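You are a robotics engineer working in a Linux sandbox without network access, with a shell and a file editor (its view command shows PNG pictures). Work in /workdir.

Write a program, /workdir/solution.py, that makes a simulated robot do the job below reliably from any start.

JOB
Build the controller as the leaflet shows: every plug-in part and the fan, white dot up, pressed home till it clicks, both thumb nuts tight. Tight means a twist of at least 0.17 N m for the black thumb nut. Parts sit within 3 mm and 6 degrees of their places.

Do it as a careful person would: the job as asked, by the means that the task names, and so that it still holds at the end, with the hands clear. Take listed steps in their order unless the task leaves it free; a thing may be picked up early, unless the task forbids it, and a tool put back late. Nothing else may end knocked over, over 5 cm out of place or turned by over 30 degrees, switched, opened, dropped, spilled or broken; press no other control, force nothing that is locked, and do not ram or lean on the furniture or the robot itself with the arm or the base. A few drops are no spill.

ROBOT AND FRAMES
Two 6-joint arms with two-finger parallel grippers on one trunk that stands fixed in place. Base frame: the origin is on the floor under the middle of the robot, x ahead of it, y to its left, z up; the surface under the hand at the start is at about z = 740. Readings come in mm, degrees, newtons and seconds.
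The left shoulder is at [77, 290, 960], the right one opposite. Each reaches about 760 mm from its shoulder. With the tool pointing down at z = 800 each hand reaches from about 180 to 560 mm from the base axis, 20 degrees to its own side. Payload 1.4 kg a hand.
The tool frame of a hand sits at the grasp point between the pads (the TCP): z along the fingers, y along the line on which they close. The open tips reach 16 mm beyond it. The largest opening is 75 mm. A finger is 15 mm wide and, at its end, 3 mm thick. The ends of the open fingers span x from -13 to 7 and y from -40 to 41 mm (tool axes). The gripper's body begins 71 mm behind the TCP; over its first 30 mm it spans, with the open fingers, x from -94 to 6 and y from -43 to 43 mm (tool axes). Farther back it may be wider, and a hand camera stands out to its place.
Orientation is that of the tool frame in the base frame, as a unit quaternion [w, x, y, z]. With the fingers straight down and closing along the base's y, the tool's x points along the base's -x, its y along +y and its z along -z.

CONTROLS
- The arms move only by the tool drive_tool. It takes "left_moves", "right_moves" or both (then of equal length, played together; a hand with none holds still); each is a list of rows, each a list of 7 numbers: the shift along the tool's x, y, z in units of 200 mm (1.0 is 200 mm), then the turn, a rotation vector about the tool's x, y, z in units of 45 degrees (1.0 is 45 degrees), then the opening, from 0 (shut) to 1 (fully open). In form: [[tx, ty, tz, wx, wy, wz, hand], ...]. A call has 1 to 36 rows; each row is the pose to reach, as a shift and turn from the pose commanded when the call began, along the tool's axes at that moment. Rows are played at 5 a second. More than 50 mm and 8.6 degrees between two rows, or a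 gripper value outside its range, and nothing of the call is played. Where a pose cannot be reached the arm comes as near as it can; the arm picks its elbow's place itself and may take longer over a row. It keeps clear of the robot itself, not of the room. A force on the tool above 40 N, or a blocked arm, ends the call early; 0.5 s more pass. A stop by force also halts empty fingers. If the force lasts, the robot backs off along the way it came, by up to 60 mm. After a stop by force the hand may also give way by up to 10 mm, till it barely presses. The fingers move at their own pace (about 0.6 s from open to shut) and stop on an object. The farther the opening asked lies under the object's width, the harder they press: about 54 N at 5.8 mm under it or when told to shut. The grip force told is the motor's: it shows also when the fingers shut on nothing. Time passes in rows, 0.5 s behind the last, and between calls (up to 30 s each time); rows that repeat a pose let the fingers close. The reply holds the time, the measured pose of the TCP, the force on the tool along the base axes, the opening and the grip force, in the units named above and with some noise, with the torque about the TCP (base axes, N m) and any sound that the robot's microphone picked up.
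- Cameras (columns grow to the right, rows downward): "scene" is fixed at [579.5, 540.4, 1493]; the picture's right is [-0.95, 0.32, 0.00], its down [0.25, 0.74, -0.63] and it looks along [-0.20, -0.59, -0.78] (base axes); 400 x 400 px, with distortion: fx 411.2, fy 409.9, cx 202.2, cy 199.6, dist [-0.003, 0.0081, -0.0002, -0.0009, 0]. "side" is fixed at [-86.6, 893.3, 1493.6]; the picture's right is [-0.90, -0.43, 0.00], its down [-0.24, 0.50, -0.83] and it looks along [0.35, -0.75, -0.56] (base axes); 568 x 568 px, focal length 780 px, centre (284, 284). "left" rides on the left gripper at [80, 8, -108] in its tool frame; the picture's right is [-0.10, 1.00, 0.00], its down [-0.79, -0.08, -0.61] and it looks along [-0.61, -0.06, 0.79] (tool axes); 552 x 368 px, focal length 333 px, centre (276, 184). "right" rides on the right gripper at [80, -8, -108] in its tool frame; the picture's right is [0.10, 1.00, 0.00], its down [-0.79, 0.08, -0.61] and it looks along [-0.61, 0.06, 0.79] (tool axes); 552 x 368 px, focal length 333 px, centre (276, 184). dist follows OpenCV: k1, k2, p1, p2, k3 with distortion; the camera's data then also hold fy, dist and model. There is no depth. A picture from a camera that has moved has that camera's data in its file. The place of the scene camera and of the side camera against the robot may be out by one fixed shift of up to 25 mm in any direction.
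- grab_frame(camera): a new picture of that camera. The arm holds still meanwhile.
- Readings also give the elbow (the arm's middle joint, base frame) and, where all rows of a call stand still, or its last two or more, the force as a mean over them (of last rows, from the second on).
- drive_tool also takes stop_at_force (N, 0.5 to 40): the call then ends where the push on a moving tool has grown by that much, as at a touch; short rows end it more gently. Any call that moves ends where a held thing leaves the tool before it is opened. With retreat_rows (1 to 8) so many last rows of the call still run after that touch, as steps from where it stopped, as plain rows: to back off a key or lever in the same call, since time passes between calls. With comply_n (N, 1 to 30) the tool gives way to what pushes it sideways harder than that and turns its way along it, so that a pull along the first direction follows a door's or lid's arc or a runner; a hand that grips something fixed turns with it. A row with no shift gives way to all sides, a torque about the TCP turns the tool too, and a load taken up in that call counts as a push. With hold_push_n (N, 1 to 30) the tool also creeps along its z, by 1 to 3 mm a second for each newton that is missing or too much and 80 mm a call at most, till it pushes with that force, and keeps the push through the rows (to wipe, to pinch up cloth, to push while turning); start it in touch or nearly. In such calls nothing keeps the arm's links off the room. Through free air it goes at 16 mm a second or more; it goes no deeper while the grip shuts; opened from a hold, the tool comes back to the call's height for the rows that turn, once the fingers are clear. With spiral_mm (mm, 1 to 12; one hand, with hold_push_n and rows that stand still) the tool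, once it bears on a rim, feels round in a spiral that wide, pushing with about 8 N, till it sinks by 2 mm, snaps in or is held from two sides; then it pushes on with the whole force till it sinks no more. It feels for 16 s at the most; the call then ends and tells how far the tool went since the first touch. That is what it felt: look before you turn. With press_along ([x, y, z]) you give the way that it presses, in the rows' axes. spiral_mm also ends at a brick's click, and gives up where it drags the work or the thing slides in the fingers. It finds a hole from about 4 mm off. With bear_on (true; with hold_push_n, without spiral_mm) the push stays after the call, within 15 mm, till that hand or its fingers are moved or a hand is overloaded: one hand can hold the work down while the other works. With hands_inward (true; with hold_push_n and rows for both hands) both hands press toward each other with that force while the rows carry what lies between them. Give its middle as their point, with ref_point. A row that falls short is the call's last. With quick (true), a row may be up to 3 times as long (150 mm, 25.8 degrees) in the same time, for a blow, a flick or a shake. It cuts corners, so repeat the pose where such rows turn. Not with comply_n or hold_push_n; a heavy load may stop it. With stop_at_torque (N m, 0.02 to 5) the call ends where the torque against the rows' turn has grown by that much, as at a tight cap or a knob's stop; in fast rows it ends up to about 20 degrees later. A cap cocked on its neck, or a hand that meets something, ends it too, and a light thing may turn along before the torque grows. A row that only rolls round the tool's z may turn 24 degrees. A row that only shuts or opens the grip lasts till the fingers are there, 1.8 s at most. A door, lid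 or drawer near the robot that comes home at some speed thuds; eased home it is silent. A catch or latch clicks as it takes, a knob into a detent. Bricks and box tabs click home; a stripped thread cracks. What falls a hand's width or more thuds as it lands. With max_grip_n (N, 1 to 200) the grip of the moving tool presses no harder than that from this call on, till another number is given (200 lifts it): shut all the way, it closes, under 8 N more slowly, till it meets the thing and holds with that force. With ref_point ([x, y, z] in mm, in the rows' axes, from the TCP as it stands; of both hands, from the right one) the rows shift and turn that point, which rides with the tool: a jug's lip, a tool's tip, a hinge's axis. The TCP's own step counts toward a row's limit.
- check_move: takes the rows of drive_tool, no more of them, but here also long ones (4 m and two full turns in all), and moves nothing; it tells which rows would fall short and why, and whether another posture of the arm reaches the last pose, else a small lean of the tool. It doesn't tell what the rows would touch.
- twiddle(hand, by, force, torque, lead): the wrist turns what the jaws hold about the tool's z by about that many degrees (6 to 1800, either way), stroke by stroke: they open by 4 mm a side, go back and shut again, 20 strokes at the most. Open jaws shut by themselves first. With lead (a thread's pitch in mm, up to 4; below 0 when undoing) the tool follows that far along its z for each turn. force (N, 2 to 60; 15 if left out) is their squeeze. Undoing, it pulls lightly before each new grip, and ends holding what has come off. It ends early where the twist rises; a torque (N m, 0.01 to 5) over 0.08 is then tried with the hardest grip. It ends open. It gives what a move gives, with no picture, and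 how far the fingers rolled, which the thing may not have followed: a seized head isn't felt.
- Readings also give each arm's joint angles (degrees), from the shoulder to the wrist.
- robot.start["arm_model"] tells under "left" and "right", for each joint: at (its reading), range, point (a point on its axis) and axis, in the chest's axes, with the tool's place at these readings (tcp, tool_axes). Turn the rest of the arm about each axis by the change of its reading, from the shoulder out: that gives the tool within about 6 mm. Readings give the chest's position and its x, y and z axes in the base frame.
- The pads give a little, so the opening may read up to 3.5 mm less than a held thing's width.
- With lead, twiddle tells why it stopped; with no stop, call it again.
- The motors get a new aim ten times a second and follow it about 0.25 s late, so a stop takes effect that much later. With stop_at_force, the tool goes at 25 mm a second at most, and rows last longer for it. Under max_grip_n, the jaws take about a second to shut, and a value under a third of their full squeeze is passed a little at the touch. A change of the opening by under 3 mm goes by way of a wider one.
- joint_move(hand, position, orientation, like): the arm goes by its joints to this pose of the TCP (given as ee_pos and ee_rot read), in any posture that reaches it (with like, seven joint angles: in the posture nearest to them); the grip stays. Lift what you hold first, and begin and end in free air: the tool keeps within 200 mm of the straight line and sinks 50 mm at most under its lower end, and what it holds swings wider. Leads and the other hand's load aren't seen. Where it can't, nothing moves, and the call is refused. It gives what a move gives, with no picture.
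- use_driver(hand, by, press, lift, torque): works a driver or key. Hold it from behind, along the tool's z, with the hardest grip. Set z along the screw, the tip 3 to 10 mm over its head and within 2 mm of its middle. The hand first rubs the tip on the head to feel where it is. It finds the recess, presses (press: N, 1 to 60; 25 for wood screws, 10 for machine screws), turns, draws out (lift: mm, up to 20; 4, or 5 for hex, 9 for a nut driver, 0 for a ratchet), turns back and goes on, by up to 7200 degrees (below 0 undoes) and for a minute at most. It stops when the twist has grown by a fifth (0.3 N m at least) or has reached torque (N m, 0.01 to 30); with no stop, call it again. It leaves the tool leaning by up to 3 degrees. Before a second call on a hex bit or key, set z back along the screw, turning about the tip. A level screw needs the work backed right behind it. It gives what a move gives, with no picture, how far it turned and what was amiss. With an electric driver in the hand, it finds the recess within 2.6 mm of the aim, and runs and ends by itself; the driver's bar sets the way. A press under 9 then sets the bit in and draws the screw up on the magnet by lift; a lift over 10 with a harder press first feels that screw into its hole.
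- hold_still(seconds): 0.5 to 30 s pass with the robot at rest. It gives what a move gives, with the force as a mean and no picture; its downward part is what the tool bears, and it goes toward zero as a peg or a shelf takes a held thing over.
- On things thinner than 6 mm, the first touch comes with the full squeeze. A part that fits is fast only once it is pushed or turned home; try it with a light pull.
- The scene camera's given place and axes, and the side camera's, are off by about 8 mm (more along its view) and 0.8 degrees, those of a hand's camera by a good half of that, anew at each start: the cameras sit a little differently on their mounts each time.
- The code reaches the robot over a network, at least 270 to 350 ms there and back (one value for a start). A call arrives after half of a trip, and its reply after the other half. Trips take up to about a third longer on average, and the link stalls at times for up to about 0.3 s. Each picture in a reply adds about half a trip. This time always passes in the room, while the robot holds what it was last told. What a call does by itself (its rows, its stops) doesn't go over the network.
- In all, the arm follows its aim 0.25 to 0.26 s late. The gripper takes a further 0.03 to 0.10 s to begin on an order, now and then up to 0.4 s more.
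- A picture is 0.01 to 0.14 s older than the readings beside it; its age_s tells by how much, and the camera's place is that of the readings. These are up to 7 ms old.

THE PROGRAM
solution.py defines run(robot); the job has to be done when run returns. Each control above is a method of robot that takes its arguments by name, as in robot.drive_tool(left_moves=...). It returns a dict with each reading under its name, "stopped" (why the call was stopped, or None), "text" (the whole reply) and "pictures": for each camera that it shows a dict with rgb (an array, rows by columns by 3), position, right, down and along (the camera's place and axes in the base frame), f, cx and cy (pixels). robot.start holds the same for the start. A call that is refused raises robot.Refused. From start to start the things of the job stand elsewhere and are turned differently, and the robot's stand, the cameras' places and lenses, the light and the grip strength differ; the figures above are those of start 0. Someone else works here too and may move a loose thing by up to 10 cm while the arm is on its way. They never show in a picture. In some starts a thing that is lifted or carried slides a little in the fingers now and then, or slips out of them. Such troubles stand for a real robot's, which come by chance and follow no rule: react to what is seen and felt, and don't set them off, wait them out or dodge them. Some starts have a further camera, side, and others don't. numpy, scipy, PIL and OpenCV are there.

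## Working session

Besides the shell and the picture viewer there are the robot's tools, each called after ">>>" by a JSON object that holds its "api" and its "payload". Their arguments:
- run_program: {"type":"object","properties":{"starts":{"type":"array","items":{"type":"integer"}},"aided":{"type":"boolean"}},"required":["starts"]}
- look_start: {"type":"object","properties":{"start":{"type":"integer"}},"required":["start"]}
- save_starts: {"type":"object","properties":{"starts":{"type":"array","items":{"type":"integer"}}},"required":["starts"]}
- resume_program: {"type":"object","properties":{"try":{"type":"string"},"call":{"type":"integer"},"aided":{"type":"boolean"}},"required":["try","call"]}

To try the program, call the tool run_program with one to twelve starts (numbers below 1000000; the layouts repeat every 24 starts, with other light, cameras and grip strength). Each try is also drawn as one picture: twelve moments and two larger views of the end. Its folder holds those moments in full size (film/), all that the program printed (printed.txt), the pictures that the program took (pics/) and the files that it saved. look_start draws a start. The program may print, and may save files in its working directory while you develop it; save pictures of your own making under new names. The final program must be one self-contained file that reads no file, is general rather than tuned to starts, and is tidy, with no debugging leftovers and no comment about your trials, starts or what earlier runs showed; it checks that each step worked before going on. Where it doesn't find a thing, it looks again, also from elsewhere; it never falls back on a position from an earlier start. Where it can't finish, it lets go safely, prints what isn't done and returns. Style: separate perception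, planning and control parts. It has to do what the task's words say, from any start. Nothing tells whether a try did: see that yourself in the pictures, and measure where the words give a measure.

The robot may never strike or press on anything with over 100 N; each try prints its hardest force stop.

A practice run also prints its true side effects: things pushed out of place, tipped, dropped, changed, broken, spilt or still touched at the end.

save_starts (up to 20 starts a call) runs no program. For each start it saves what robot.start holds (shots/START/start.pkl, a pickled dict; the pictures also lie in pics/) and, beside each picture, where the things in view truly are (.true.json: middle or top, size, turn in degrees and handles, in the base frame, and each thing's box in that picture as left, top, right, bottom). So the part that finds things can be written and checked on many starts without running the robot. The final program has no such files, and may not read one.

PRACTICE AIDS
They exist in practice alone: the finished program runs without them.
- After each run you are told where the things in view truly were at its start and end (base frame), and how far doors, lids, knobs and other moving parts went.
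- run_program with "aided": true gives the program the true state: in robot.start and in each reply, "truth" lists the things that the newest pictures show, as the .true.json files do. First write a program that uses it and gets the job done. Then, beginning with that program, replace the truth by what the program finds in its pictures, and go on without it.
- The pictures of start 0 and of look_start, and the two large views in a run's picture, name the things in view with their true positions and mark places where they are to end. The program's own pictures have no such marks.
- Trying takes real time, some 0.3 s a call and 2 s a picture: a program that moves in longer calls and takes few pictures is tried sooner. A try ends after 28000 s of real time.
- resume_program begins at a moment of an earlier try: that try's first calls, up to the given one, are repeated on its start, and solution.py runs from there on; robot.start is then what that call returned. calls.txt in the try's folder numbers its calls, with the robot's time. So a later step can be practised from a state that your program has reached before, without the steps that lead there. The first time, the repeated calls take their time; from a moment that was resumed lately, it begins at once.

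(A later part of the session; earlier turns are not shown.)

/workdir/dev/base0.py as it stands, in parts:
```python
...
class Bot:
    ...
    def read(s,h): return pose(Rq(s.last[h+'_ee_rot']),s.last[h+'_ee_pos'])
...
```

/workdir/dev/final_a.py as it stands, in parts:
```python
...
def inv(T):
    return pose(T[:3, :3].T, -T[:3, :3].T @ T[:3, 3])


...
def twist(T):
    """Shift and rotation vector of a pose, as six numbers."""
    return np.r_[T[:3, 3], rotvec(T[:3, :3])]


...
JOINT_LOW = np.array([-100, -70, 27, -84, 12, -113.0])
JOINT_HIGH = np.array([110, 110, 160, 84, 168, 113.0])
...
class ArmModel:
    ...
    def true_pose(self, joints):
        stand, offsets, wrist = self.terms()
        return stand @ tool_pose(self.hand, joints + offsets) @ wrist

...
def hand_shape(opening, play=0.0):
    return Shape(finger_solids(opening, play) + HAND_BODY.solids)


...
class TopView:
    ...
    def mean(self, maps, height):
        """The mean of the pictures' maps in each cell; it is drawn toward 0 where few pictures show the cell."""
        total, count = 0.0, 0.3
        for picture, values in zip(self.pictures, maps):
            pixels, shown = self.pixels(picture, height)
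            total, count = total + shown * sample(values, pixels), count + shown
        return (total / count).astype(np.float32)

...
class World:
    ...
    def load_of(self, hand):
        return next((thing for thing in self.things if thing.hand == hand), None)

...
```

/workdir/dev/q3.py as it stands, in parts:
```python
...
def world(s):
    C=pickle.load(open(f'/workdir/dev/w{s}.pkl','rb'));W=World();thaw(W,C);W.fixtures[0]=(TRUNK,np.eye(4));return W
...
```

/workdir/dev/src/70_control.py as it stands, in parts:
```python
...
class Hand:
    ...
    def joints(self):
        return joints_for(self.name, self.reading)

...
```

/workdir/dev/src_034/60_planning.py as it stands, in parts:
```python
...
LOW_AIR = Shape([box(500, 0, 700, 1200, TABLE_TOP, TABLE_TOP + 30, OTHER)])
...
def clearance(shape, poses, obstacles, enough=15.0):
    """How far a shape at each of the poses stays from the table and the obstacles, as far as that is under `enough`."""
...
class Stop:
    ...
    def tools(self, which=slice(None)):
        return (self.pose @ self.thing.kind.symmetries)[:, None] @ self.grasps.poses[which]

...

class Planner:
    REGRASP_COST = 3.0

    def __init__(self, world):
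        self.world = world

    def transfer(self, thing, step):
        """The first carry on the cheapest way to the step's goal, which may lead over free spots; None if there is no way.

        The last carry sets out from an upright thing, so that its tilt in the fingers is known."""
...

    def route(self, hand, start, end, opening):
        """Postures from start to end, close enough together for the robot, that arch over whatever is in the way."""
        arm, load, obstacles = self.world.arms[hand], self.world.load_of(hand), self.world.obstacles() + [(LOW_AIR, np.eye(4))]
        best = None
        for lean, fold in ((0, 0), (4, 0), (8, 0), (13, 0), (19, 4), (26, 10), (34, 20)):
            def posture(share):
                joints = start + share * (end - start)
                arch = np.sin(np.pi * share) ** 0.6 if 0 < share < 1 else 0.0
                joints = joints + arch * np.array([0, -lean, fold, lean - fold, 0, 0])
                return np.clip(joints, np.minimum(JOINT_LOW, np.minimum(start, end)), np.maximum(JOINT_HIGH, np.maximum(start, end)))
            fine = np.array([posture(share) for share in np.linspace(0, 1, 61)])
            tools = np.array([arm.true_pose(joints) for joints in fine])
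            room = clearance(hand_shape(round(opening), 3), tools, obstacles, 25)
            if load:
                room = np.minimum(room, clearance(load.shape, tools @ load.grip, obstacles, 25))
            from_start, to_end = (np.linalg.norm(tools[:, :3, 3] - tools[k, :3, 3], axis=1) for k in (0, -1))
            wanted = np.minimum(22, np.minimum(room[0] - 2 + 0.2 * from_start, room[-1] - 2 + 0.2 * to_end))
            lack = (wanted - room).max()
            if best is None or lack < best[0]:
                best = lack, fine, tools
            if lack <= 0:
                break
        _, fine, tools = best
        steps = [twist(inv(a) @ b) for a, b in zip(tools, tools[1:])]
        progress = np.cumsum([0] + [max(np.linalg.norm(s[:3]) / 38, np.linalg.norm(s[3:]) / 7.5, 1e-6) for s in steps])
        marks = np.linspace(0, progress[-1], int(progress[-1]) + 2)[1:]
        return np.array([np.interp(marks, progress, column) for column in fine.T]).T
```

```bash
cd /workdir/dev; python3 - <<'EOF'
s=open('src/60_planning.py').read()
i=s.index('    def route(self, hand, start, end, opening):')
s=s[:i]+'''    def route(self, hand, start, end, opening):
        """Postures from start to end, close enough together for the robot, that bow round whatever is in the way."""
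        way, best = functools.partial(Way, self.world, hand, start, end, opening), None
        for lean, fold in ((0, 0), (4, 0), (8, 0), (13, 0), (19, 4), (26, 10), (34, 20)):
            arch = way(np.array([[lean, fold, 0, 0, 0, 0]] * 2))
            best = arch if best is None or arch.lack < best.lack else best
            if arch.lack <= 0:
                break
        for size, half, bend in itertools.product((20, 20, 10, 10, 5), ((1, 1), (1, 0), (0, 1)), np.eye(6)):
            if best.lack > 3:
                best = min(best, *[way(best.bends + sign * size * np.outer(half, bend)) for sign in (1, -1)], key=lambda way: way.cost)
        return best.postures()
'''+'\n\n'
s=s.replace('''class Planner:
    REGRASP_COST''','''class Way:
    """A straight line between two postures, bowed by `bends`: one row for its first half and one for its second.

    `lack` is by how much the hand or its load comes too close to something."""

    # What each bend does to the joints: lean the arm back, fold it, pitch the hand, turn the arm, swing the hand, roll it.
    BENDS = np.array([[0, -1, 0, 1, 0, 0], [0, 0, 1, -1, 0, 0], *np.eye(6)[[3, 0, 4, 5]]])
    SHARES = np.linspace(0, 1, 61)[:, None]

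    def __init__(self, world, hand, start, end, opening, bends):
        load, obstacles, share = world.load_of(hand), world.obstacles() + [(LOW_AIR, np.eye(4))], self.SHARES
        bow = np.abs(np.sin(np.pi * share)) ** 0.6 * np.c_[1 - share, share] @ bends @ self.BENDS
        self.joints = np.clip(start + share * (end - start) + bow, np.min([JOINT_LOW, start, end], 0), np.max([JOINT_HIGH, start, end], 0))
        self.bends, self.tools = bends, np.array([world.arms[hand].true_pose(joints) for joints in self.joints])
        room = clearance(hand_shape(round(opening), 3), self.tools, obstacles, 25)
        if load:
            room = np.minimum(room, clearance(load.shape, self.tools @ load.grip, obstacles, 25))
        from_start, to_end = (np.linalg.norm(self.tools[:, :3, 3] - self.tools[k, :3, 3], axis=1) for k in (0, -1))
        lacks = np.minimum(22, np.minimum(room[0] - 2 + 0.2 * from_start, room[-1] - 2 + 0.2 * to_end)) - room
        self.lack = lacks.max()
        self.cost = self.lack + np.maximum(lacks, 0).mean() + 0.02 * np.linalg.norm(bends)

    def postures(self):
        steps = [twist(inv(a) @ b) for a, b in zip(self.tools, self.tools[1:])]
        progress = np.cumsum([0] + [max(np.linalg.norm(s[:3]) / 38, np.linalg.norm(s[3:]) / 7.5, 1e-6) for s in steps])
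        marks = np.linspace(0, progress[-1], int(progress[-1]) + 2)[1:]
        return np.array([np.interp(marks, progress, column) for column in self.joints.T]).T


class Planner:
    REGRASP_COST''')
open('src/60_planning.py','w').write(s)
EOF
timeout 550 python3 h3.py
```

```text
036_start121 84 was 13 room 16/15/22 lack 4 low 4 rows 11 0.1s [ 48.  58.  51.  62. 101.  46.] [54. 47. 74. 60. 91. 74.] 
036_start121 170 was 8 room 7/7/17 lack 4 low 4 rows 11 0.2s [47. 42. 97. 60. 72. 48.] [24. 53. 75. 78. 81. 22.] load
036_start121 214 was 14 room 19/19/25 lack 2 low 2 rows 23 0.2s [ 18.  20. 116.  41.  71. -71.] [-46.   4. 106.  73.  92.   4.] 
036_start121 266 was 16 room 25/20/20 lack 2 low 2 rows 29 0.2s [-46.   4. 106.  73.  92.   4.] [ 50.  50.  70.  62.  90. -82.] 
036_start121 277 was 8 room 19/17/18 lack 5 low 5 rows 27 0.3s [ 49.  51.  71.  62.  90. -82.] [ 23.  26. 111.  46.  91.  23.] load
036_start121 305 was 17 room 25/16/18 lack 3 low 3 rows 13 0.1s [ 68.  53.  66.  53.  87. -16.] [ 22.  16. 125.  39.  81. -68.] load
132 routes 7.7 s
036_start128 227 was 5 room 25/8/12 lack 9 low 9 rows 20 0.3s [ 23.  75.  37.  24.  61. -28.] [ 39.  74.  38.  24. 116.  25.] 
036_start128 229 was 1 room 15/7/25 lack 14 low 11 rows 27 0.2s [ 39.  77.  33.  26. 116.  25.] [-46.   4. 104.  70.  90.   2.] 
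118 routes 5.5 s
```

```bash
cd /workdir/dev; ls; wc -l src/*; md5sum final_a.py ../solution.py; diff -rq src src_034
```

```text
aid.py
base0.py
board.pkl
bound.pkl
build.py
cal0.pkl
cal18.pkl
cams.pkl
cov.py
cov2.py
d0.py
d1.py
d2.py
d3.py
d4.py
d5.py
d6.py
e1.py
e2.py
e3.py
e4.py
e5.py
ed.py
fault.py
few.py
final_a.py
fingers.pkl
g.py
h1.py
h2.py
h3.py
idcases.pkl
k0.py
l1.py
lib.py
lib_old.py
log.py
m1.py
m10.py
m11.py
m12.py
m13.py
m14.py
m15.py
m16.py
m2.py
m3.py
m4.py
m5.py
m6.py
m7.py
m8.py
m9.py
mask_005_start0_left.npy
mask_005_start0_right.npy
mask_006_start13_left.npy
mask_006_start13_right.npy
mask_006_start3_left.npy
mask_006_start3_right.npy
n1.py
n2.py
others.pkl
p1.py
p2.py
pr.sh
q1.py
q2.py
q3.py
q4.py
q5.py
q6.py
q7.py
r1.py
r2.py
r3.py
r4.py
r5.py
r6.py
res.py
sh.sh
sheet.py
show_truth.py
skip.py
src
src_022
src_024
src_026
src_028
src_029
src_030
src_034
src_old
t1.py
t10.py
t11.py
t12.py
t13.py
t2.py
t3.py
t4.py
t5.py
t6.py
t7.py
t8.py
t9.py
tj.py
tr0.py
u1.py
u10.py
u11.py
u12.py
u13.py
u14.py
u2.py
u3.py
u4.pkl
u4.py
u5.py
u6.py
u7.py
u8.py
u9.py
v1.py
v10.py
v11.pkl
v11.py
v12.py
v13.py
v2.py
v3.py
v4.py
v5.py
v6.py
v7.py
v8.py
v9.py
w26.pkl
w30.pkl
w32.pkl
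w33.pkl
w34.pkl
w36.pkl
w42.pkl
w43.pkl
w45.pkl
w46.pkl
x1.py
    13 src/00_head.py
   228 src/10_geometry.py
   101 src/20_arm.py
   134 src/30_shapes.py
   243 src/40_edges.py
   194 src/45_search.py
   212 src/50_world.py
   222 src/55_finder.py
   409 src/60_planning.py
   133 src/70_control.py
   443 src/75_arms.py
   109 src/80_job.py
  2441 total
23b1fe4d7daaeb39e3985fdbb36e590b  final_a.py
5d11185bf2be7eed16f4d96d05422902  ../solution.py
Files src/60_planning.py and src_034/60_planning.py differ
Files src/70_control.py and src_034/70_control.py differ
Files src/80_job.py and src_034/80_job.py differ
```

```bash
cd /workdir/dev; cp final_a.py ../solution.py; cat build.py; cat ed.py; cat r1.py; cat q2.py
```

```text
import sys,glob
s=''.join(open(f).read() for f in sorted(glob.glob('/workdir/dev/src/*.py')))
for t in sys.argv[1:]: s+='\n\n'+open('/workdir/dev/'+t).read()
open('/workdir/solution.py','w').write(s.rstrip()+'\n')
compile(s,'solution','exec');print(len(s.splitlines()),'lines')
def sub(f,a,b,n=1):
    f='/workdir/dev/src/'+f if not f.startswith('/') else f
    s=open(f).read();assert s.count(a)==n,(f,a,s.count(a));open(f,'w').write(s.replace(a,b))
from lib import *
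import os
def pics(run): return pickle.load(open(f'/workdir/runs/{run}/pics.pkl','rb'))
def pic_of(r):
    d=dict(r['data']);d['rgb']=cv2.imdecode(d['rgb'],cv2.IMREAD_UNCHANGED);p=Picture(d);p.hand,p.opening,p.joints,p.camera=r['hand'],r['opening'],r['joints'],r['camera'];return p
def rel(run,looks):
    P=pics(run)
    for k in looks:
        r=P[k];th={n:T for n,T,h,b in r['things']};load=[(n,T) for n,T,h,b in r['things'] if h]
        if not load: continue
        n,T=load[0];goals=[th[s.parent]@s.seat for s in LEAFLET if s.kind.name==n];G=min(goals,key=lambda G:np.linalg.norm(G[:2,3]-T[:2,3]))
        x=min((twist(inv(G@s)@T) for s in KINDS[n].symmetries),key=lambda x:np.linalg.norm(x[3:]))
        tool=r['camera']@inv(r['eye']);print(k,n,x.round(1),'q',r['joints'].round(),'grip',twist(inv(T)@tool)[:3].round(1),'lean %.0f'%angle_between(tool[:3,2],-UP),'board',twist(th['board']).round(1)[[2,3,4]],'base',twist(th['base']).round(1)[[2,3,4]])
def overlay(r,k=None,bb=None,s=2,only=None):
    p=pic_of(r);im=cv2.resize((255*(p.rgb/255)**.75).astype(np.uint8),None,fx=s,fy=s,interpolation=cv2.INTER_CUBIC)
    for n,T,h,b in r['things']:
        if only is not None and not(n in only or h and 'load' in only): continue
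        X=inv(r['camera'])@T
        if X[2,3]<40: continue
        o=Outline(p,KINDS[n].shape,X,spacing=3)
        if len(o.points):
            for u in o.locate(X)[1]: cv2.circle(im,tuple(int(v) for v in ((u+.5)*s-.5)*16),12,(255,255,0) if h else (255,0,0),-1,cv2.LINE_AA,4)
    if bb is not None: im=im[int(bb[1]*s):int(bb[3]*s),int(bb[0]*s):int(bb[2]*s)]
    return im
def show(ims,cols,labels=None):
    if os.path.exists('/workdir/pics/m.png'): os.remove('/workdir/pics/m.png')
    sheet(ims,cols,labels=labels)
if __name__=='__main__':
    rel('022_start52',[26,27,28,29,30,45,46,47,48,49,50,55,56,57])
    P=pics('022_start52');show([overlay(P[k],s=1.4) for k in (46,49,56,57)],2)
# plans the whole job offline in stored worlds
from lib import *
exec(open('/workdir/dev/log.py').read().split('def _freeze')[1].join(['def _freeze','']).split('def _attempt')[0])
def plan(name,verbose=False):
    C=pickle.load(open(name,'rb'));W=World();thaw(W,C);W.fixtures[0]=(TRUNK,np.eye(4));PL=Planner(W);t0=time.time()
    for step in LEAFLET[-C['left']:]:
        loose=[t for t in W.of_kind(step.kind.name) if not t.built_in]
        if not loose: print('  missing',step.kind.name);continue
        th=loose[0]
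        for k in range(5):
            t=time.time();tr=PL.transfer(th,step);t=time.time()-t
            if tr is None: print('  NO WAY',th.kind.name,th.middle.round(),'tilt %.0f'%angle_between(th.pose[:3,2],UP));break
            T=th.pose@tr.approach;E=tr.target@tr.leave@tr.grasp;q=W.arms[tr.hand].joints_for(np.array([T,E]))
            room=[clearance(hand_shape(tr.width,FINGER_PLAY),X[None],W.obstacles([th]),8)[0] for X in(T,E)]
            if verbose or not tr.final or k or strain(q).max()>1.2 or min(room)<0:
                print(f'  {th.kind.name} {th.middle.round()} tilt{angle_between(th.pose[:3,2],UP):.0f} {tr.hand} w{tr.width} lean{angle_between(T[:3,2],-UP):.0f}/{angle_between(E[:3,2],-UP):.0f} strain{strain(q).round(1)} room{np.round(room,1)}',
                  'final' if tr.final else f'-> {tr.target[:3,3].round()} tilt{angle_between(tr.target[:3,2],UP):.0f}',f'{t:.0f}s')
            th.pose=tr.target@tr.leave
            if tr.final: break
        th.pose=step.goal(W);W.build_in(th,W.one(step.parent),step.seat)
    print(name,f'{time.time()-t0:.0f}s',flush=True)
if __name__=='__main__':
    for s in sys.argv[1:] or DATA: plan(f'/workdir/dev/w{s}.pkl' if str(s).isdigit() else s)
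```

```bash
cd /workdir/dev; cat src/00_head.py src/30_shapes.py src/50_world.py
```

```text
"""Builds the sorter controller as its leaflet shows.

Layout of this file: geometry, the arms' kinematics, shapes of the things, perception, planning, control, the job.
Lengths are in mm and angles in degrees; a pose is a 4 x 4 matrix.
"""
import functools
import itertools
import re

import cv2
import numpy as np


# ======================================================================================================================
# The things and the hand
# ======================================================================================================================

OTHER, GREEN, BLACK, GREY, METAL, WHITE, IVORY, YELLOW, ORANGE, RED, PURPLE, BLUE, HOLE, MIRROR = range(14)

TABLE_TOP, MAT_THICKNESS, REST_HEIGHT = 740.0, 9.0, 8.0
PLUGS = {'processor': (42, 8), 'driver': (8, 16), 'fuse': (14, 4.4), 'relay': (13, 9), 'terminal': (12, 8)}
# The sockets on the board, in the leaflet's order.
SOCKETS = [('processor', -44, 34.3), ('driver', -66, -32), ('driver', -30, -32), ('driver', 6, -32),
           ('fuse', 54, 2.1), ('relay', 52, 36.3), ('terminal', 44, -36), ('terminal', 80, -36)]
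PLUG_HEIGHT, SOCKET_HEIGHT, FRAME_HEIGHT = 6.5, 7.0, 6.0
POSTS = [(92, 6), (-92, 6)]
BASE_THICKNESS, POST_TOP, STANDOFF = 6.8, 71.5, 9.2
BOARD_THICKNESS, BRIDGE_THICKNESS = 1.6, 3.0
SPACER_LENGTH, NUT_HEIGHT = 44.5, 14.0


def dot(x, y, diameter, z, stuff, facing=1):
    return rod(x, y, diameter, z, z + 0.02 * facing, stuff, 12 if diameter < 12 else 24)


def board_solids():
    solids = [box(0, 0, 203.5, 111.6, -BOARD_THICKNESS, 0, GREEN), box(10, 10, 26, 26, 0, 20, MIRROR)]
    for kind, x, y in SOCKETS:
        solids += walls(x, y, PLUGS[kind][0] + 5.45, PLUGS[kind][1] + 5.45, 2.2, 0, SOCKET_HEIGHT, BLACK, 0.75)
    return solids + [dot(x, y, 6.9, 0, HOLE) for x, y in POSTS]


def base_solids():
    solids = [box(0, 0, 216, 126, -BASE_THICKNESS, 0, GREY), box(0, -60.25, 216.05, 5.95, -4.5, 0.8, YELLOW)]
    solids += [rod(x, y, 7.8, 0, STANDOFF, METAL, 6, 30) for x in (-88.2, 0, 88.2) for y in (-47.2, 47.2)]
    solids += [rod(x, y, 11.6, 0, STANDOFF, METAL, 6, 30) for x, y in POSTS]
    return solids + [rod(x, y, 5.9, STANDOFF, POST_TOP - 1, METAL, 12) for x, y in POSTS]


def bridge_solids():
    solids = [box(0, 0, 204, 50, -BRIDGE_THICKNESS, 0, WHITE), dot(0, 0, 33.8, 0, OTHER)]
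    return solids + [dot(x, 0, 7, 0, HOLE) for x, _ in POSTS] + walls(0, 0, 46.5, 46.5, 2.8, 0, FRAME_HEIGHT, WHITE, 0.8)


def holder_solids():
    """The empty holders that are fixed on the mat."""
    places = [('fuse', -50, -60), ('terminal', 0, -60), ('terminal', 50, -60), ('driver', -50, 0), ('driver', 0, 0),
              ('driver', 50, 0), ('processor', -20, 55), ('relay', 55, 55)]
    return [wall for kind, x, y in places
            for wall in walls(x, y, PLUGS[kind][0] + 17.5, PLUGS[kind][1] + 17.5, 8.25, 0, 6, BLACK, 0.75)]


def plug_in(kind, *solids):
    return [box(0, 0, *PLUGS[kind], 0, PLUG_HEIGHT, BLACK), *solids]


def bore(diameter, length):
    return [dot(0, 0, diameter, length, HOLE), dot(0, 0, diameter, 0, HOLE, -1)]


class Kind:
    """A sort of thing. It looks the same in `turns` turns about its z.

    Each of `holds` names a block that the fingers may pinch: (axes to close along, x, y, length, width, bottom, top).
    Closing along the `weak_axis` gives a less steady hold."""

    def __init__(self, name, solids, count=1, turns=1, holds=(), colour=None, weak_axis=None):
        self.name, self.shape, self.count, self.colour = name, Shape(solids), count, colour
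        self.holds, self.weak_axis = holds, weak_axis
        self.symmetries = np.array([pose(rz(360 * k / turns)) for k in range(turns)])
        self.round = turns > 4
        self.large = self.shape.radius > 60


KINDS = {kind.name: kind for kind in (
    Kind('holders', holder_solids()),
    Kind('base', base_solids()),
    Kind('board', board_solids(), holds=[('xy', 10, 10, 26, 26, 0, 20)], weak_axis='y'),
    Kind('bridge', bridge_solids(), turns=2, weak_axis='x',
         holds=[('x', 0, 0, 46.5, 30, 0, FRAME_HEIGHT), ('y', 0, 0, 24, 50, -BRIDGE_THICKNESS, 0)]),
    Kind('processor', plug_in('processor', box(0, 0, 52, 22, PLUG_HEIGHT, 8.1, BLUE), box(6.5, 0, 30, 17.6, 8.1, 17.6, METAL),
                              box(-19.5, 0, 11.5, 11.5, 8.1, 17, METAL)),
         holds=[('y', 1, 0, 19, 17.6, 8.1, 17.6), ('y', 0, 0, 16, 22, PLUG_HEIGHT, 8.1), ('x', 0, 0, 52, 16, PLUG_HEIGHT, 8.1)], colour=BLUE),
    Kind('driver', plug_in('driver', box(0, 0, 16, 22, PLUG_HEIGHT, 8.1, PURPLE),
                           *[box(0, 4.2 * k, 13.7, 1.5, 8.1, 19.3, PURPLE) for k in range(-2, 3)]),
         3, 2, [('xy', 0, 0, 13.7, 18.3, 8.1, 19.3), ('xy', 0, 0, 16, 22, PLUG_HEIGHT, 8.1), ('xy', 0, 0, 8, 16, 0, PLUG_HEIGHT)], PURPLE),
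    Kind('fuse', plug_in('fuse', box(0, 0, 19, 6, PLUG_HEIGHT, 19.6, RED)), 1, 2, [('xy', 0, 0, 19, 6, PLUG_HEIGHT, 19.6)], RED),
    Kind('relay', plug_in('relay', box(0, 0, 19, 15.5, PLUG_HEIGHT, 22, YELLOW)), 1, 2, [('xy', 0, 0, 19, 15.5, PLUG_HEIGHT, 22)], YELLOW),
    Kind('terminal', plug_in('terminal', box(0, 0, 16, 12.3, PLUG_HEIGHT, 21.6, ORANGE)),
         2, 2, [('xy', 0, 0, 16, 12.3, PLUG_HEIGHT, 21.6)], ORANGE),
    Kind('spacer', [rod(0, 0, 14, 0, SPACER_LENGTH, IVORY, 20), *bore(7, SPACER_LENGTH)],
         2, 24, [('y', 0, 0, 2, 14, 20, SPACER_LENGTH)], IVORY),
    Kind('nut', [rod(0, 0, 24.9, 4, NUT_HEIGHT, BLACK, 12, 15), rod(0, 0, 14, 0, 4, BLACK, 12, 15), *bore(6.4, NUT_HEIGHT)],
         2, 24, [('y', 0, 0, 4, 23.7, 4, NUT_HEIGHT)], BLACK),
    Kind('fan', [box(0, 0, 39.4, 39.4, 0, 19.5, BLACK), dot(0, 0, 16.8, 19.5, WHITE)], 1, 4, [('y', 0, 0, 24, 39.6, 0, 19.5)], BLACK))}

# The mat with its two pegs, in the frame of the holders.
MAT = Shape([box(236, -36, 638, 278, -MAT_THICKNESS, 0, OTHER)] + [rod(x, -127, 6, 0, 13, OTHER, 6) for x in (-35, 25)])

# The leaflet's card and the room that it takes with its stand; x points away from its printed face.
CARD, STAND = (Shape([Solid(*[[(x, y, z) for x, z in ((0, 0), (139.4, 262.2), (back, bottom))] for y in (-210, 210)], WHITE)])
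               for back, bottom in ((139, 259), (190, 0)))
# The trunk, the slab that carries both arms, and the shoulders, in the base frame.
TRUNK = Shape([box(50, 0, 242, 290, TABLE_TOP, 815, BLACK), box(50, 0, 225, 900, 815, 910, BLACK)]
              + [rod(*SHOULDER[hand][:2], 122, 900, 1036, BLACK) for hand in HANDS])
# The room that is left round a loose spacer, which is hard to see and easy to tip.
SPACER_BERTH = Shape([rod(0, 0, 28, 0, SPACER_LENGTH + 5, IVORY, 12)])

# Sections through a finger, from its tip: z, x from and to, y from and to (counted from half the opening).
FINGER = ((16, -4.5, 6.5, 0.15, 2.8), (-11.2, -28.1, 7.2, 0.5, 7.4), (-47, -74, 8.2, 1.7, 21.8), (-53, -96, 8.2, 1.7, 25),
          (-67, -98, 8.2, 1.7, 25))
GRIPPER_FRONT = Shape([box(-60, 0, 80, 300, -90, -41, BLACK)])
# The gripper's body, the wrist, and the camera with its bracket.
HAND_BODY = Shape([box(-44, 0, 104, 100, -101, -60, BLACK), rod(-44, 0, 70, -200, -101, BLACK, 8), box(30, 0, 80, 24, -128, -116, BLACK),
                   Solid(*[[(91, y, -99.5), (106, y, -118.5), (84, y, -136), (69, y, -116.5)] for y in (-23, 23)], BLACK)])


def finger_solids(opening, play=0.0, sections=FINGER):
    """Both fingers, with the room that they sweep when each opens by `play` more."""
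    solids = []
    for s in (1, -1):
        rings = [[(x, s * (opening / 2 + y), z) for x, y in ((x0, y0), (x1, y0), (x1, y1 + play), (x0, y1 + play))]
                 for z, x0, x1, y0, y1 in sections]
        solids += [Solid(a, b, BLACK) for a, b in zip(rings, rings[1:])]
    return solids


@functools.lru_cache(None)
def finger_shape(opening, play=0.0):
    return Shape(finger_solids(opening, play))


@functools.lru_cache(None)
def hand_shape(opening, play=0.0):
    return Shape(finger_solids(opening, play) + HAND_BODY.solids)


# ======================================================================================================================
# Perception: what is known of the arms and the things
# ======================================================================================================================

class Thing:
    """A thing lies free, rides in a `hand` (at `grip` in the tool frame) or is built onto a `parent` (at `seat`)."""

    def __init__(self, kind, T):
        self.kind, self.shape, self.pose = kind, kind.shape, T
        self.rows = self.hand = self.grip = self.grip_doubt = self.parent = None
        self.seat = np.eye(4)
        self.confirmed = self.built_in = False
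        self.misses, self.failures = 0, []

    @property
    def middle(self):
        return apply(self.pose, self.shape.middle)


class World:
    """One Kalman filter over the errors of both arms and the poses of the things."""

    MEASURING_FLOOR = spread(0.15, 0.15, 0.2, 0.05, 0.05, 0.03)

    def __init__(self):
        self.arms = {hand: ArmModel(hand) for hand in HANDS}
        n = len(ArmModel.SIGMAS)
        self.arm_rows = {hand: np.arange(n) + k * n for k, hand in enumerate(HANDS)}
        self.cov = np.diag(np.tile(ArmModel.SIGMAS, 2) ** 2)
        self.last_joints = {hand: SQUARE_POSTURE for hand in HANDS}
        self.things, self.fixtures, self.rests = [], [(TRUNK, np.eye(4))], []

    def of_kind(self, name):
        return [thing for thing in self.things if thing.kind.name == name]

    def load_of(self, hand):
        return next((thing for thing in self.things if thing.hand == hand), None)

    def one(self, name):
        return next(iter(self.of_kind(name)), None)

    def lacks(self, kind):
        return len(self.of_kind(kind.name)) < kind.count

    def assembly(self):
        """The base and the plates that are built onto it, from the bottom up."""
        return self.of_kind('base') + [thing for name in ('board', 'bridge') for thing in self.of_kind(name) if thing.built_in]

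    def frame(self, name):
        """The pose of a plate of the assembly. That of the base is taken from all plates that are seen on it."""
        own, plates = self.one(name).pose, [plate for plate in self.assembly() if plate.confirmed]
        if name != 'base' or not plates:
            return own
        return own @ untwist(np.mean([twist(inv(own) @ plate.pose @ inv(plate.seat)) for plate in plates], 0))

    def obstacles(self, without=()):
        things = [(SPACER_BERTH if thing.kind.name == 'spacer' and not thing.built_in else thing.shape, thing.pose)
                  for thing in self.things if not thing.hand and thing not in without]
        return things + self.fixtures + [(MAT, holders.pose) for holders in self.of_kind('holders')]

    def inside_mat(self, points):
        """How far each point lies inside the mat's edge."""
        local, edge = apply(inv(self.one('holders').pose), points)[..., :2], MAT.solids[0].corners[:, :2]
        return np.minimum(local - edge.min(0), edge.max(0) - local).min(-1)

    def ground(self, xy):
        """The height of the surface at each place: of the table, the mat, the base, the board or the bridge."""
        height = np.full(np.shape(xy)[:-1], TABLE_TOP, np.float32)
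        plates = [(thing.shape, thing.pose) for thing in self.things if thing.kind.name in ('base', 'board', 'bridge') and not thing.hand]
        for shape, T in [(MAT, self.one('holders').pose)] + plates:
            local, corners = (xy - T[:2, 3]) @ T[:2, :2], shape.solids[0].corners[:, :2]
            height = np.maximum(height, np.float32(T[2, 3]) * ((local > corners.min(0)) & (local < corners.max(0))).all(-1))
        return height

    def put(self, thing, T, doubt):
        """Takes a thing to lie free at T, whatever was known of it."""
        if thing.rows is None:
            thing.rows = np.arange(6) + len(self.cov)
            self.cov = np.pad(self.cov, (0, 6))
        if thing not in self.things:
            self.things.append(thing)
        thing.pose, thing.hand, thing.parent, thing.confirmed, thing.misses = T, None, None, False, 0
        self.cov[thing.rows] = self.cov[:, thing.rows] = 0
        self.loosen(thing, doubt)
        return thing

    def forget(self, thing):
        thing.hand = None
        if thing in self.things:
            self.things.remove(thing)

    def loosen(self, thing, doubt):
        self.cov[np.ix_(thing.rows, thing.rows)] += doubt

    def take(self, thing, hand, found, planned):
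        """A hand has shut on a thing that it `found` at this pose. The pads have drawn it into line, as was `planned`."""
        middle = apply(found, thing.shape.middle)
        middle[1] = apply(planned, thing.shape.middle)[1]
        R = turn_onto(found[:3, :3] @ planned[1, :3], [0, 1, 0]) @ found[:3, :3]
        thing.hand, thing.grip = hand, pose(R, middle - R @ thing.shape.middle)
        thing.grip_doubt = spread(1, 0.4, 0.9, 0.6, 1 if thing.kind.large else 0.5, 0.8, frame=thing.grip)

    def build_in(self, thing, parent, seat):
        """A plate stays a landmark of its own; a small thing goes with its parent from now on."""
        thing.built_in = True
        thing.seat = min(seat @ thing.kind.symmetries, key=lambda turned: abs(wrap(yaw_of(parent.pose @ turned) - yaw_of(thing.pose))))
        if not thing.kind.large:
            thing.parent, thing.pose = parent, parent.pose @ thing.seat

    def correct(self, change):
        for hand, arm in self.arms.items():
            arm.errors += change[self.arm_rows[hand]]
        for thing in self.things:
            thing.pose = thing.pose @ untwist(change[thing.rows])
        for thing in self.things:
            if thing.parent:
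                thing.pose = thing.parent.pose @ thing.seat

    def pin(self, thing, axis, change, sigma):
        """Takes in that one number of a thing's twist has to change by so much."""
        column = self.cov[:, thing.rows[axis]].copy()
        gain = column / (column[thing.rows[axis]] + sigma ** 2)
        self.correct(gain * change)
        self.cov -= np.outer(gain, column)

    def note_move(self, hand, joints):
        """The passing errors of an arm fade as its posture changes, and each joint that moves may take up its play."""
        moved, self.last_joints[hand] = np.abs(joints - self.last_joints[hand]), joints
        rows, kept = self.arm_rows[hand][ArmModel.PASSING], np.exp(-np.linalg.norm(moved) / 70)
        self.arms[hand].errors[ArmModel.PASSING] *= kept
        self.cov[rows] *= kept
        self.cov[:, rows] *= kept
        self.cov[rows, rows] += (1 - kept ** 2) * ArmModel.SIGMAS[ArmModel.PASSING] ** 2 + (0.02 + 0.05 * np.minimum(moved, 1)) ** 2

    def camera(self, picture):
        arm = self.arms[picture.hand]
        return arm.true_pose(picture.joints) @ arm.eye

    def around(self, picture, camera, thing, T):
        """The other things that overlap this one in the picture."""
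        def bearing(shape, P):
            ray = apply(inv(camera) @ P, shape.middle)
            return unit(ray), np.arcsin(min(shape.radius / np.linalg.norm(ray), 1)) / RAD
        ray, size = bearing(thing.shape, T)
        others = [(other, *bearing(other.shape, other.pose)) for other in self.things if other is not thing and not other.hand]
        return [(other.shape, inv(camera) @ other.pose) for other, ray_2, size_2 in others if angle_between(ray, ray_2) < size + size_2]

    def measure(self, picture, thing, extra_doubt=None, guess=None):
        """Fits a free thing to the picture and, if that works, corrects all that is known. Returns the fit."""
        arm, camera = self.arms[picture.hand], self.camera(picture)
        J = np.zeros((6, len(self.cov)))
        J[:, thing.rows] = np.eye(6)
        J[:, self.arm_rows[picture.hand]] = -adjoint(inv(thing.pose) @ camera @ inv(arm.eye)) @ arm.jacobian(picture.joints)
        doubt = J @ self.cov @ J.T + (0 if extra_doubt is None else extra_doubt)
        prior = doubt + self.MEASURING_FLOOR
        fit = Fit(picture, thing.shape, inv(camera) @ thing.pose, prior, self.around(picture, camera, thing, thing.pose), guess)
        if fit.good():
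            if extra_doubt is not None:
                self.loosen(thing, extra_doubt)
            gain = self.cov @ J.T @ np.linalg.inv(prior)
            self.correct(gain @ fit.twist)
            self.cov -= gain @ (prior - np.linalg.inv(np.linalg.inv(prior) + fit.information)) @ gain.T
            self.cov = (self.cov + self.cov.T) / 2
        return fit

    def measure_load(self, picture, thing, fingers):
        """Fits a held thing. It may have slid down in the fingers; a large one may also have swung."""
        arm, fits, to_thing = self.arms[picture.hand], [], adjoint(inv(thing.grip) @ shift(z=10))
        to_camera, fall = inv(arm.eye), np.r_[arm.true_pose(picture.joints)[2, :3] * [4, 0, 4], 0, 0, 0]
        creep, swing = (0.7, 10) if thing.kind.large else (0.2, 1.5)
        for slip, handicap in ((spread(0.3, 0.1, 0.3, 0.1, creep, 0.2), 0), (spread(1.8, 0.5, 1.8, 1, swing, 2) + np.outer(fall, fall), 0.1)):
            prior = thing.grip_doubt + to_thing @ slip @ to_thing.T
            fit = Fit(picture, thing.shape, to_camera @ thing.grip, prior, [(fingers, to_camera)])
            fits.append((fit.support - 0.006 * fit.surprise - handicap, fit, prior))
            if fit.good(0.75) and fit.surprise < 12:
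                break
        _, fit, prior = max(fits, key=lambda entry: entry[0])
        if fit.good():
            thing.grip, thing.grip_doubt = inv(to_camera) @ fit.pose, np.linalg.inv(np.linalg.inv(prior) + fit.information)
        return fit

    def observe(self, picture):
        """Takes in a picture. Marks which of the things in view it confirms, and returns their fits."""
        hand, fits = picture.hand, {}
        to_camera, load = inv(self.arms[hand].eye), self.load_of(hand)
        fingers = Shape(finger_solids(picture.opening))
        self.note_move(hand, picture.joints)
        picture.cover(GRIPPER_FRONT, to_camera)
        if load:
            fits[load] = self.measure_load(picture, load, fingers)
            picture.cover(load.shape, to_camera @ load.grip)
        picture.cover(fingers, to_camera)
        for thing in sorted(self.things, key=lambda t: self.nearness(picture, t), reverse=True):
            if not thing.hand and not thing.parent and self.nearness(picture, thing) > 0:
                fit = self.measure(picture, thing)
                if fit.seen > 30 and not fit.good():
                    fit = self.measure(picture, thing, spread(5, 5, 0.2, 0.2, 0.2, 3 if thing.kind.large else 10, frame=thing.pose))
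                fits[thing] = fit
        for thing, fit in fits.items():
            thing.confirmed = fit.good()
            thing.misses = 0 if thing.confirmed else thing.misses + (fit.seen > 70 and fit.support < 0.25)
        picture.camera = self.camera(picture)
        return fits

    def nearness(self, picture, thing):
        """How large a thing shows in the picture; 0 if too little of it is there to be of use."""
        points = apply(inv(self.camera(picture)) @ thing.pose, thing.shape.points)
        share = np.mean(picture.shows(picture.project(points)) & (points[:, 2] > 40))
        size = thing.shape.radius * picture.f / max(points[:, 2].mean(), 40)
        return share * size if share > (0.25 if thing.kind.large else 0.7) and size > 12 else 0.0
```

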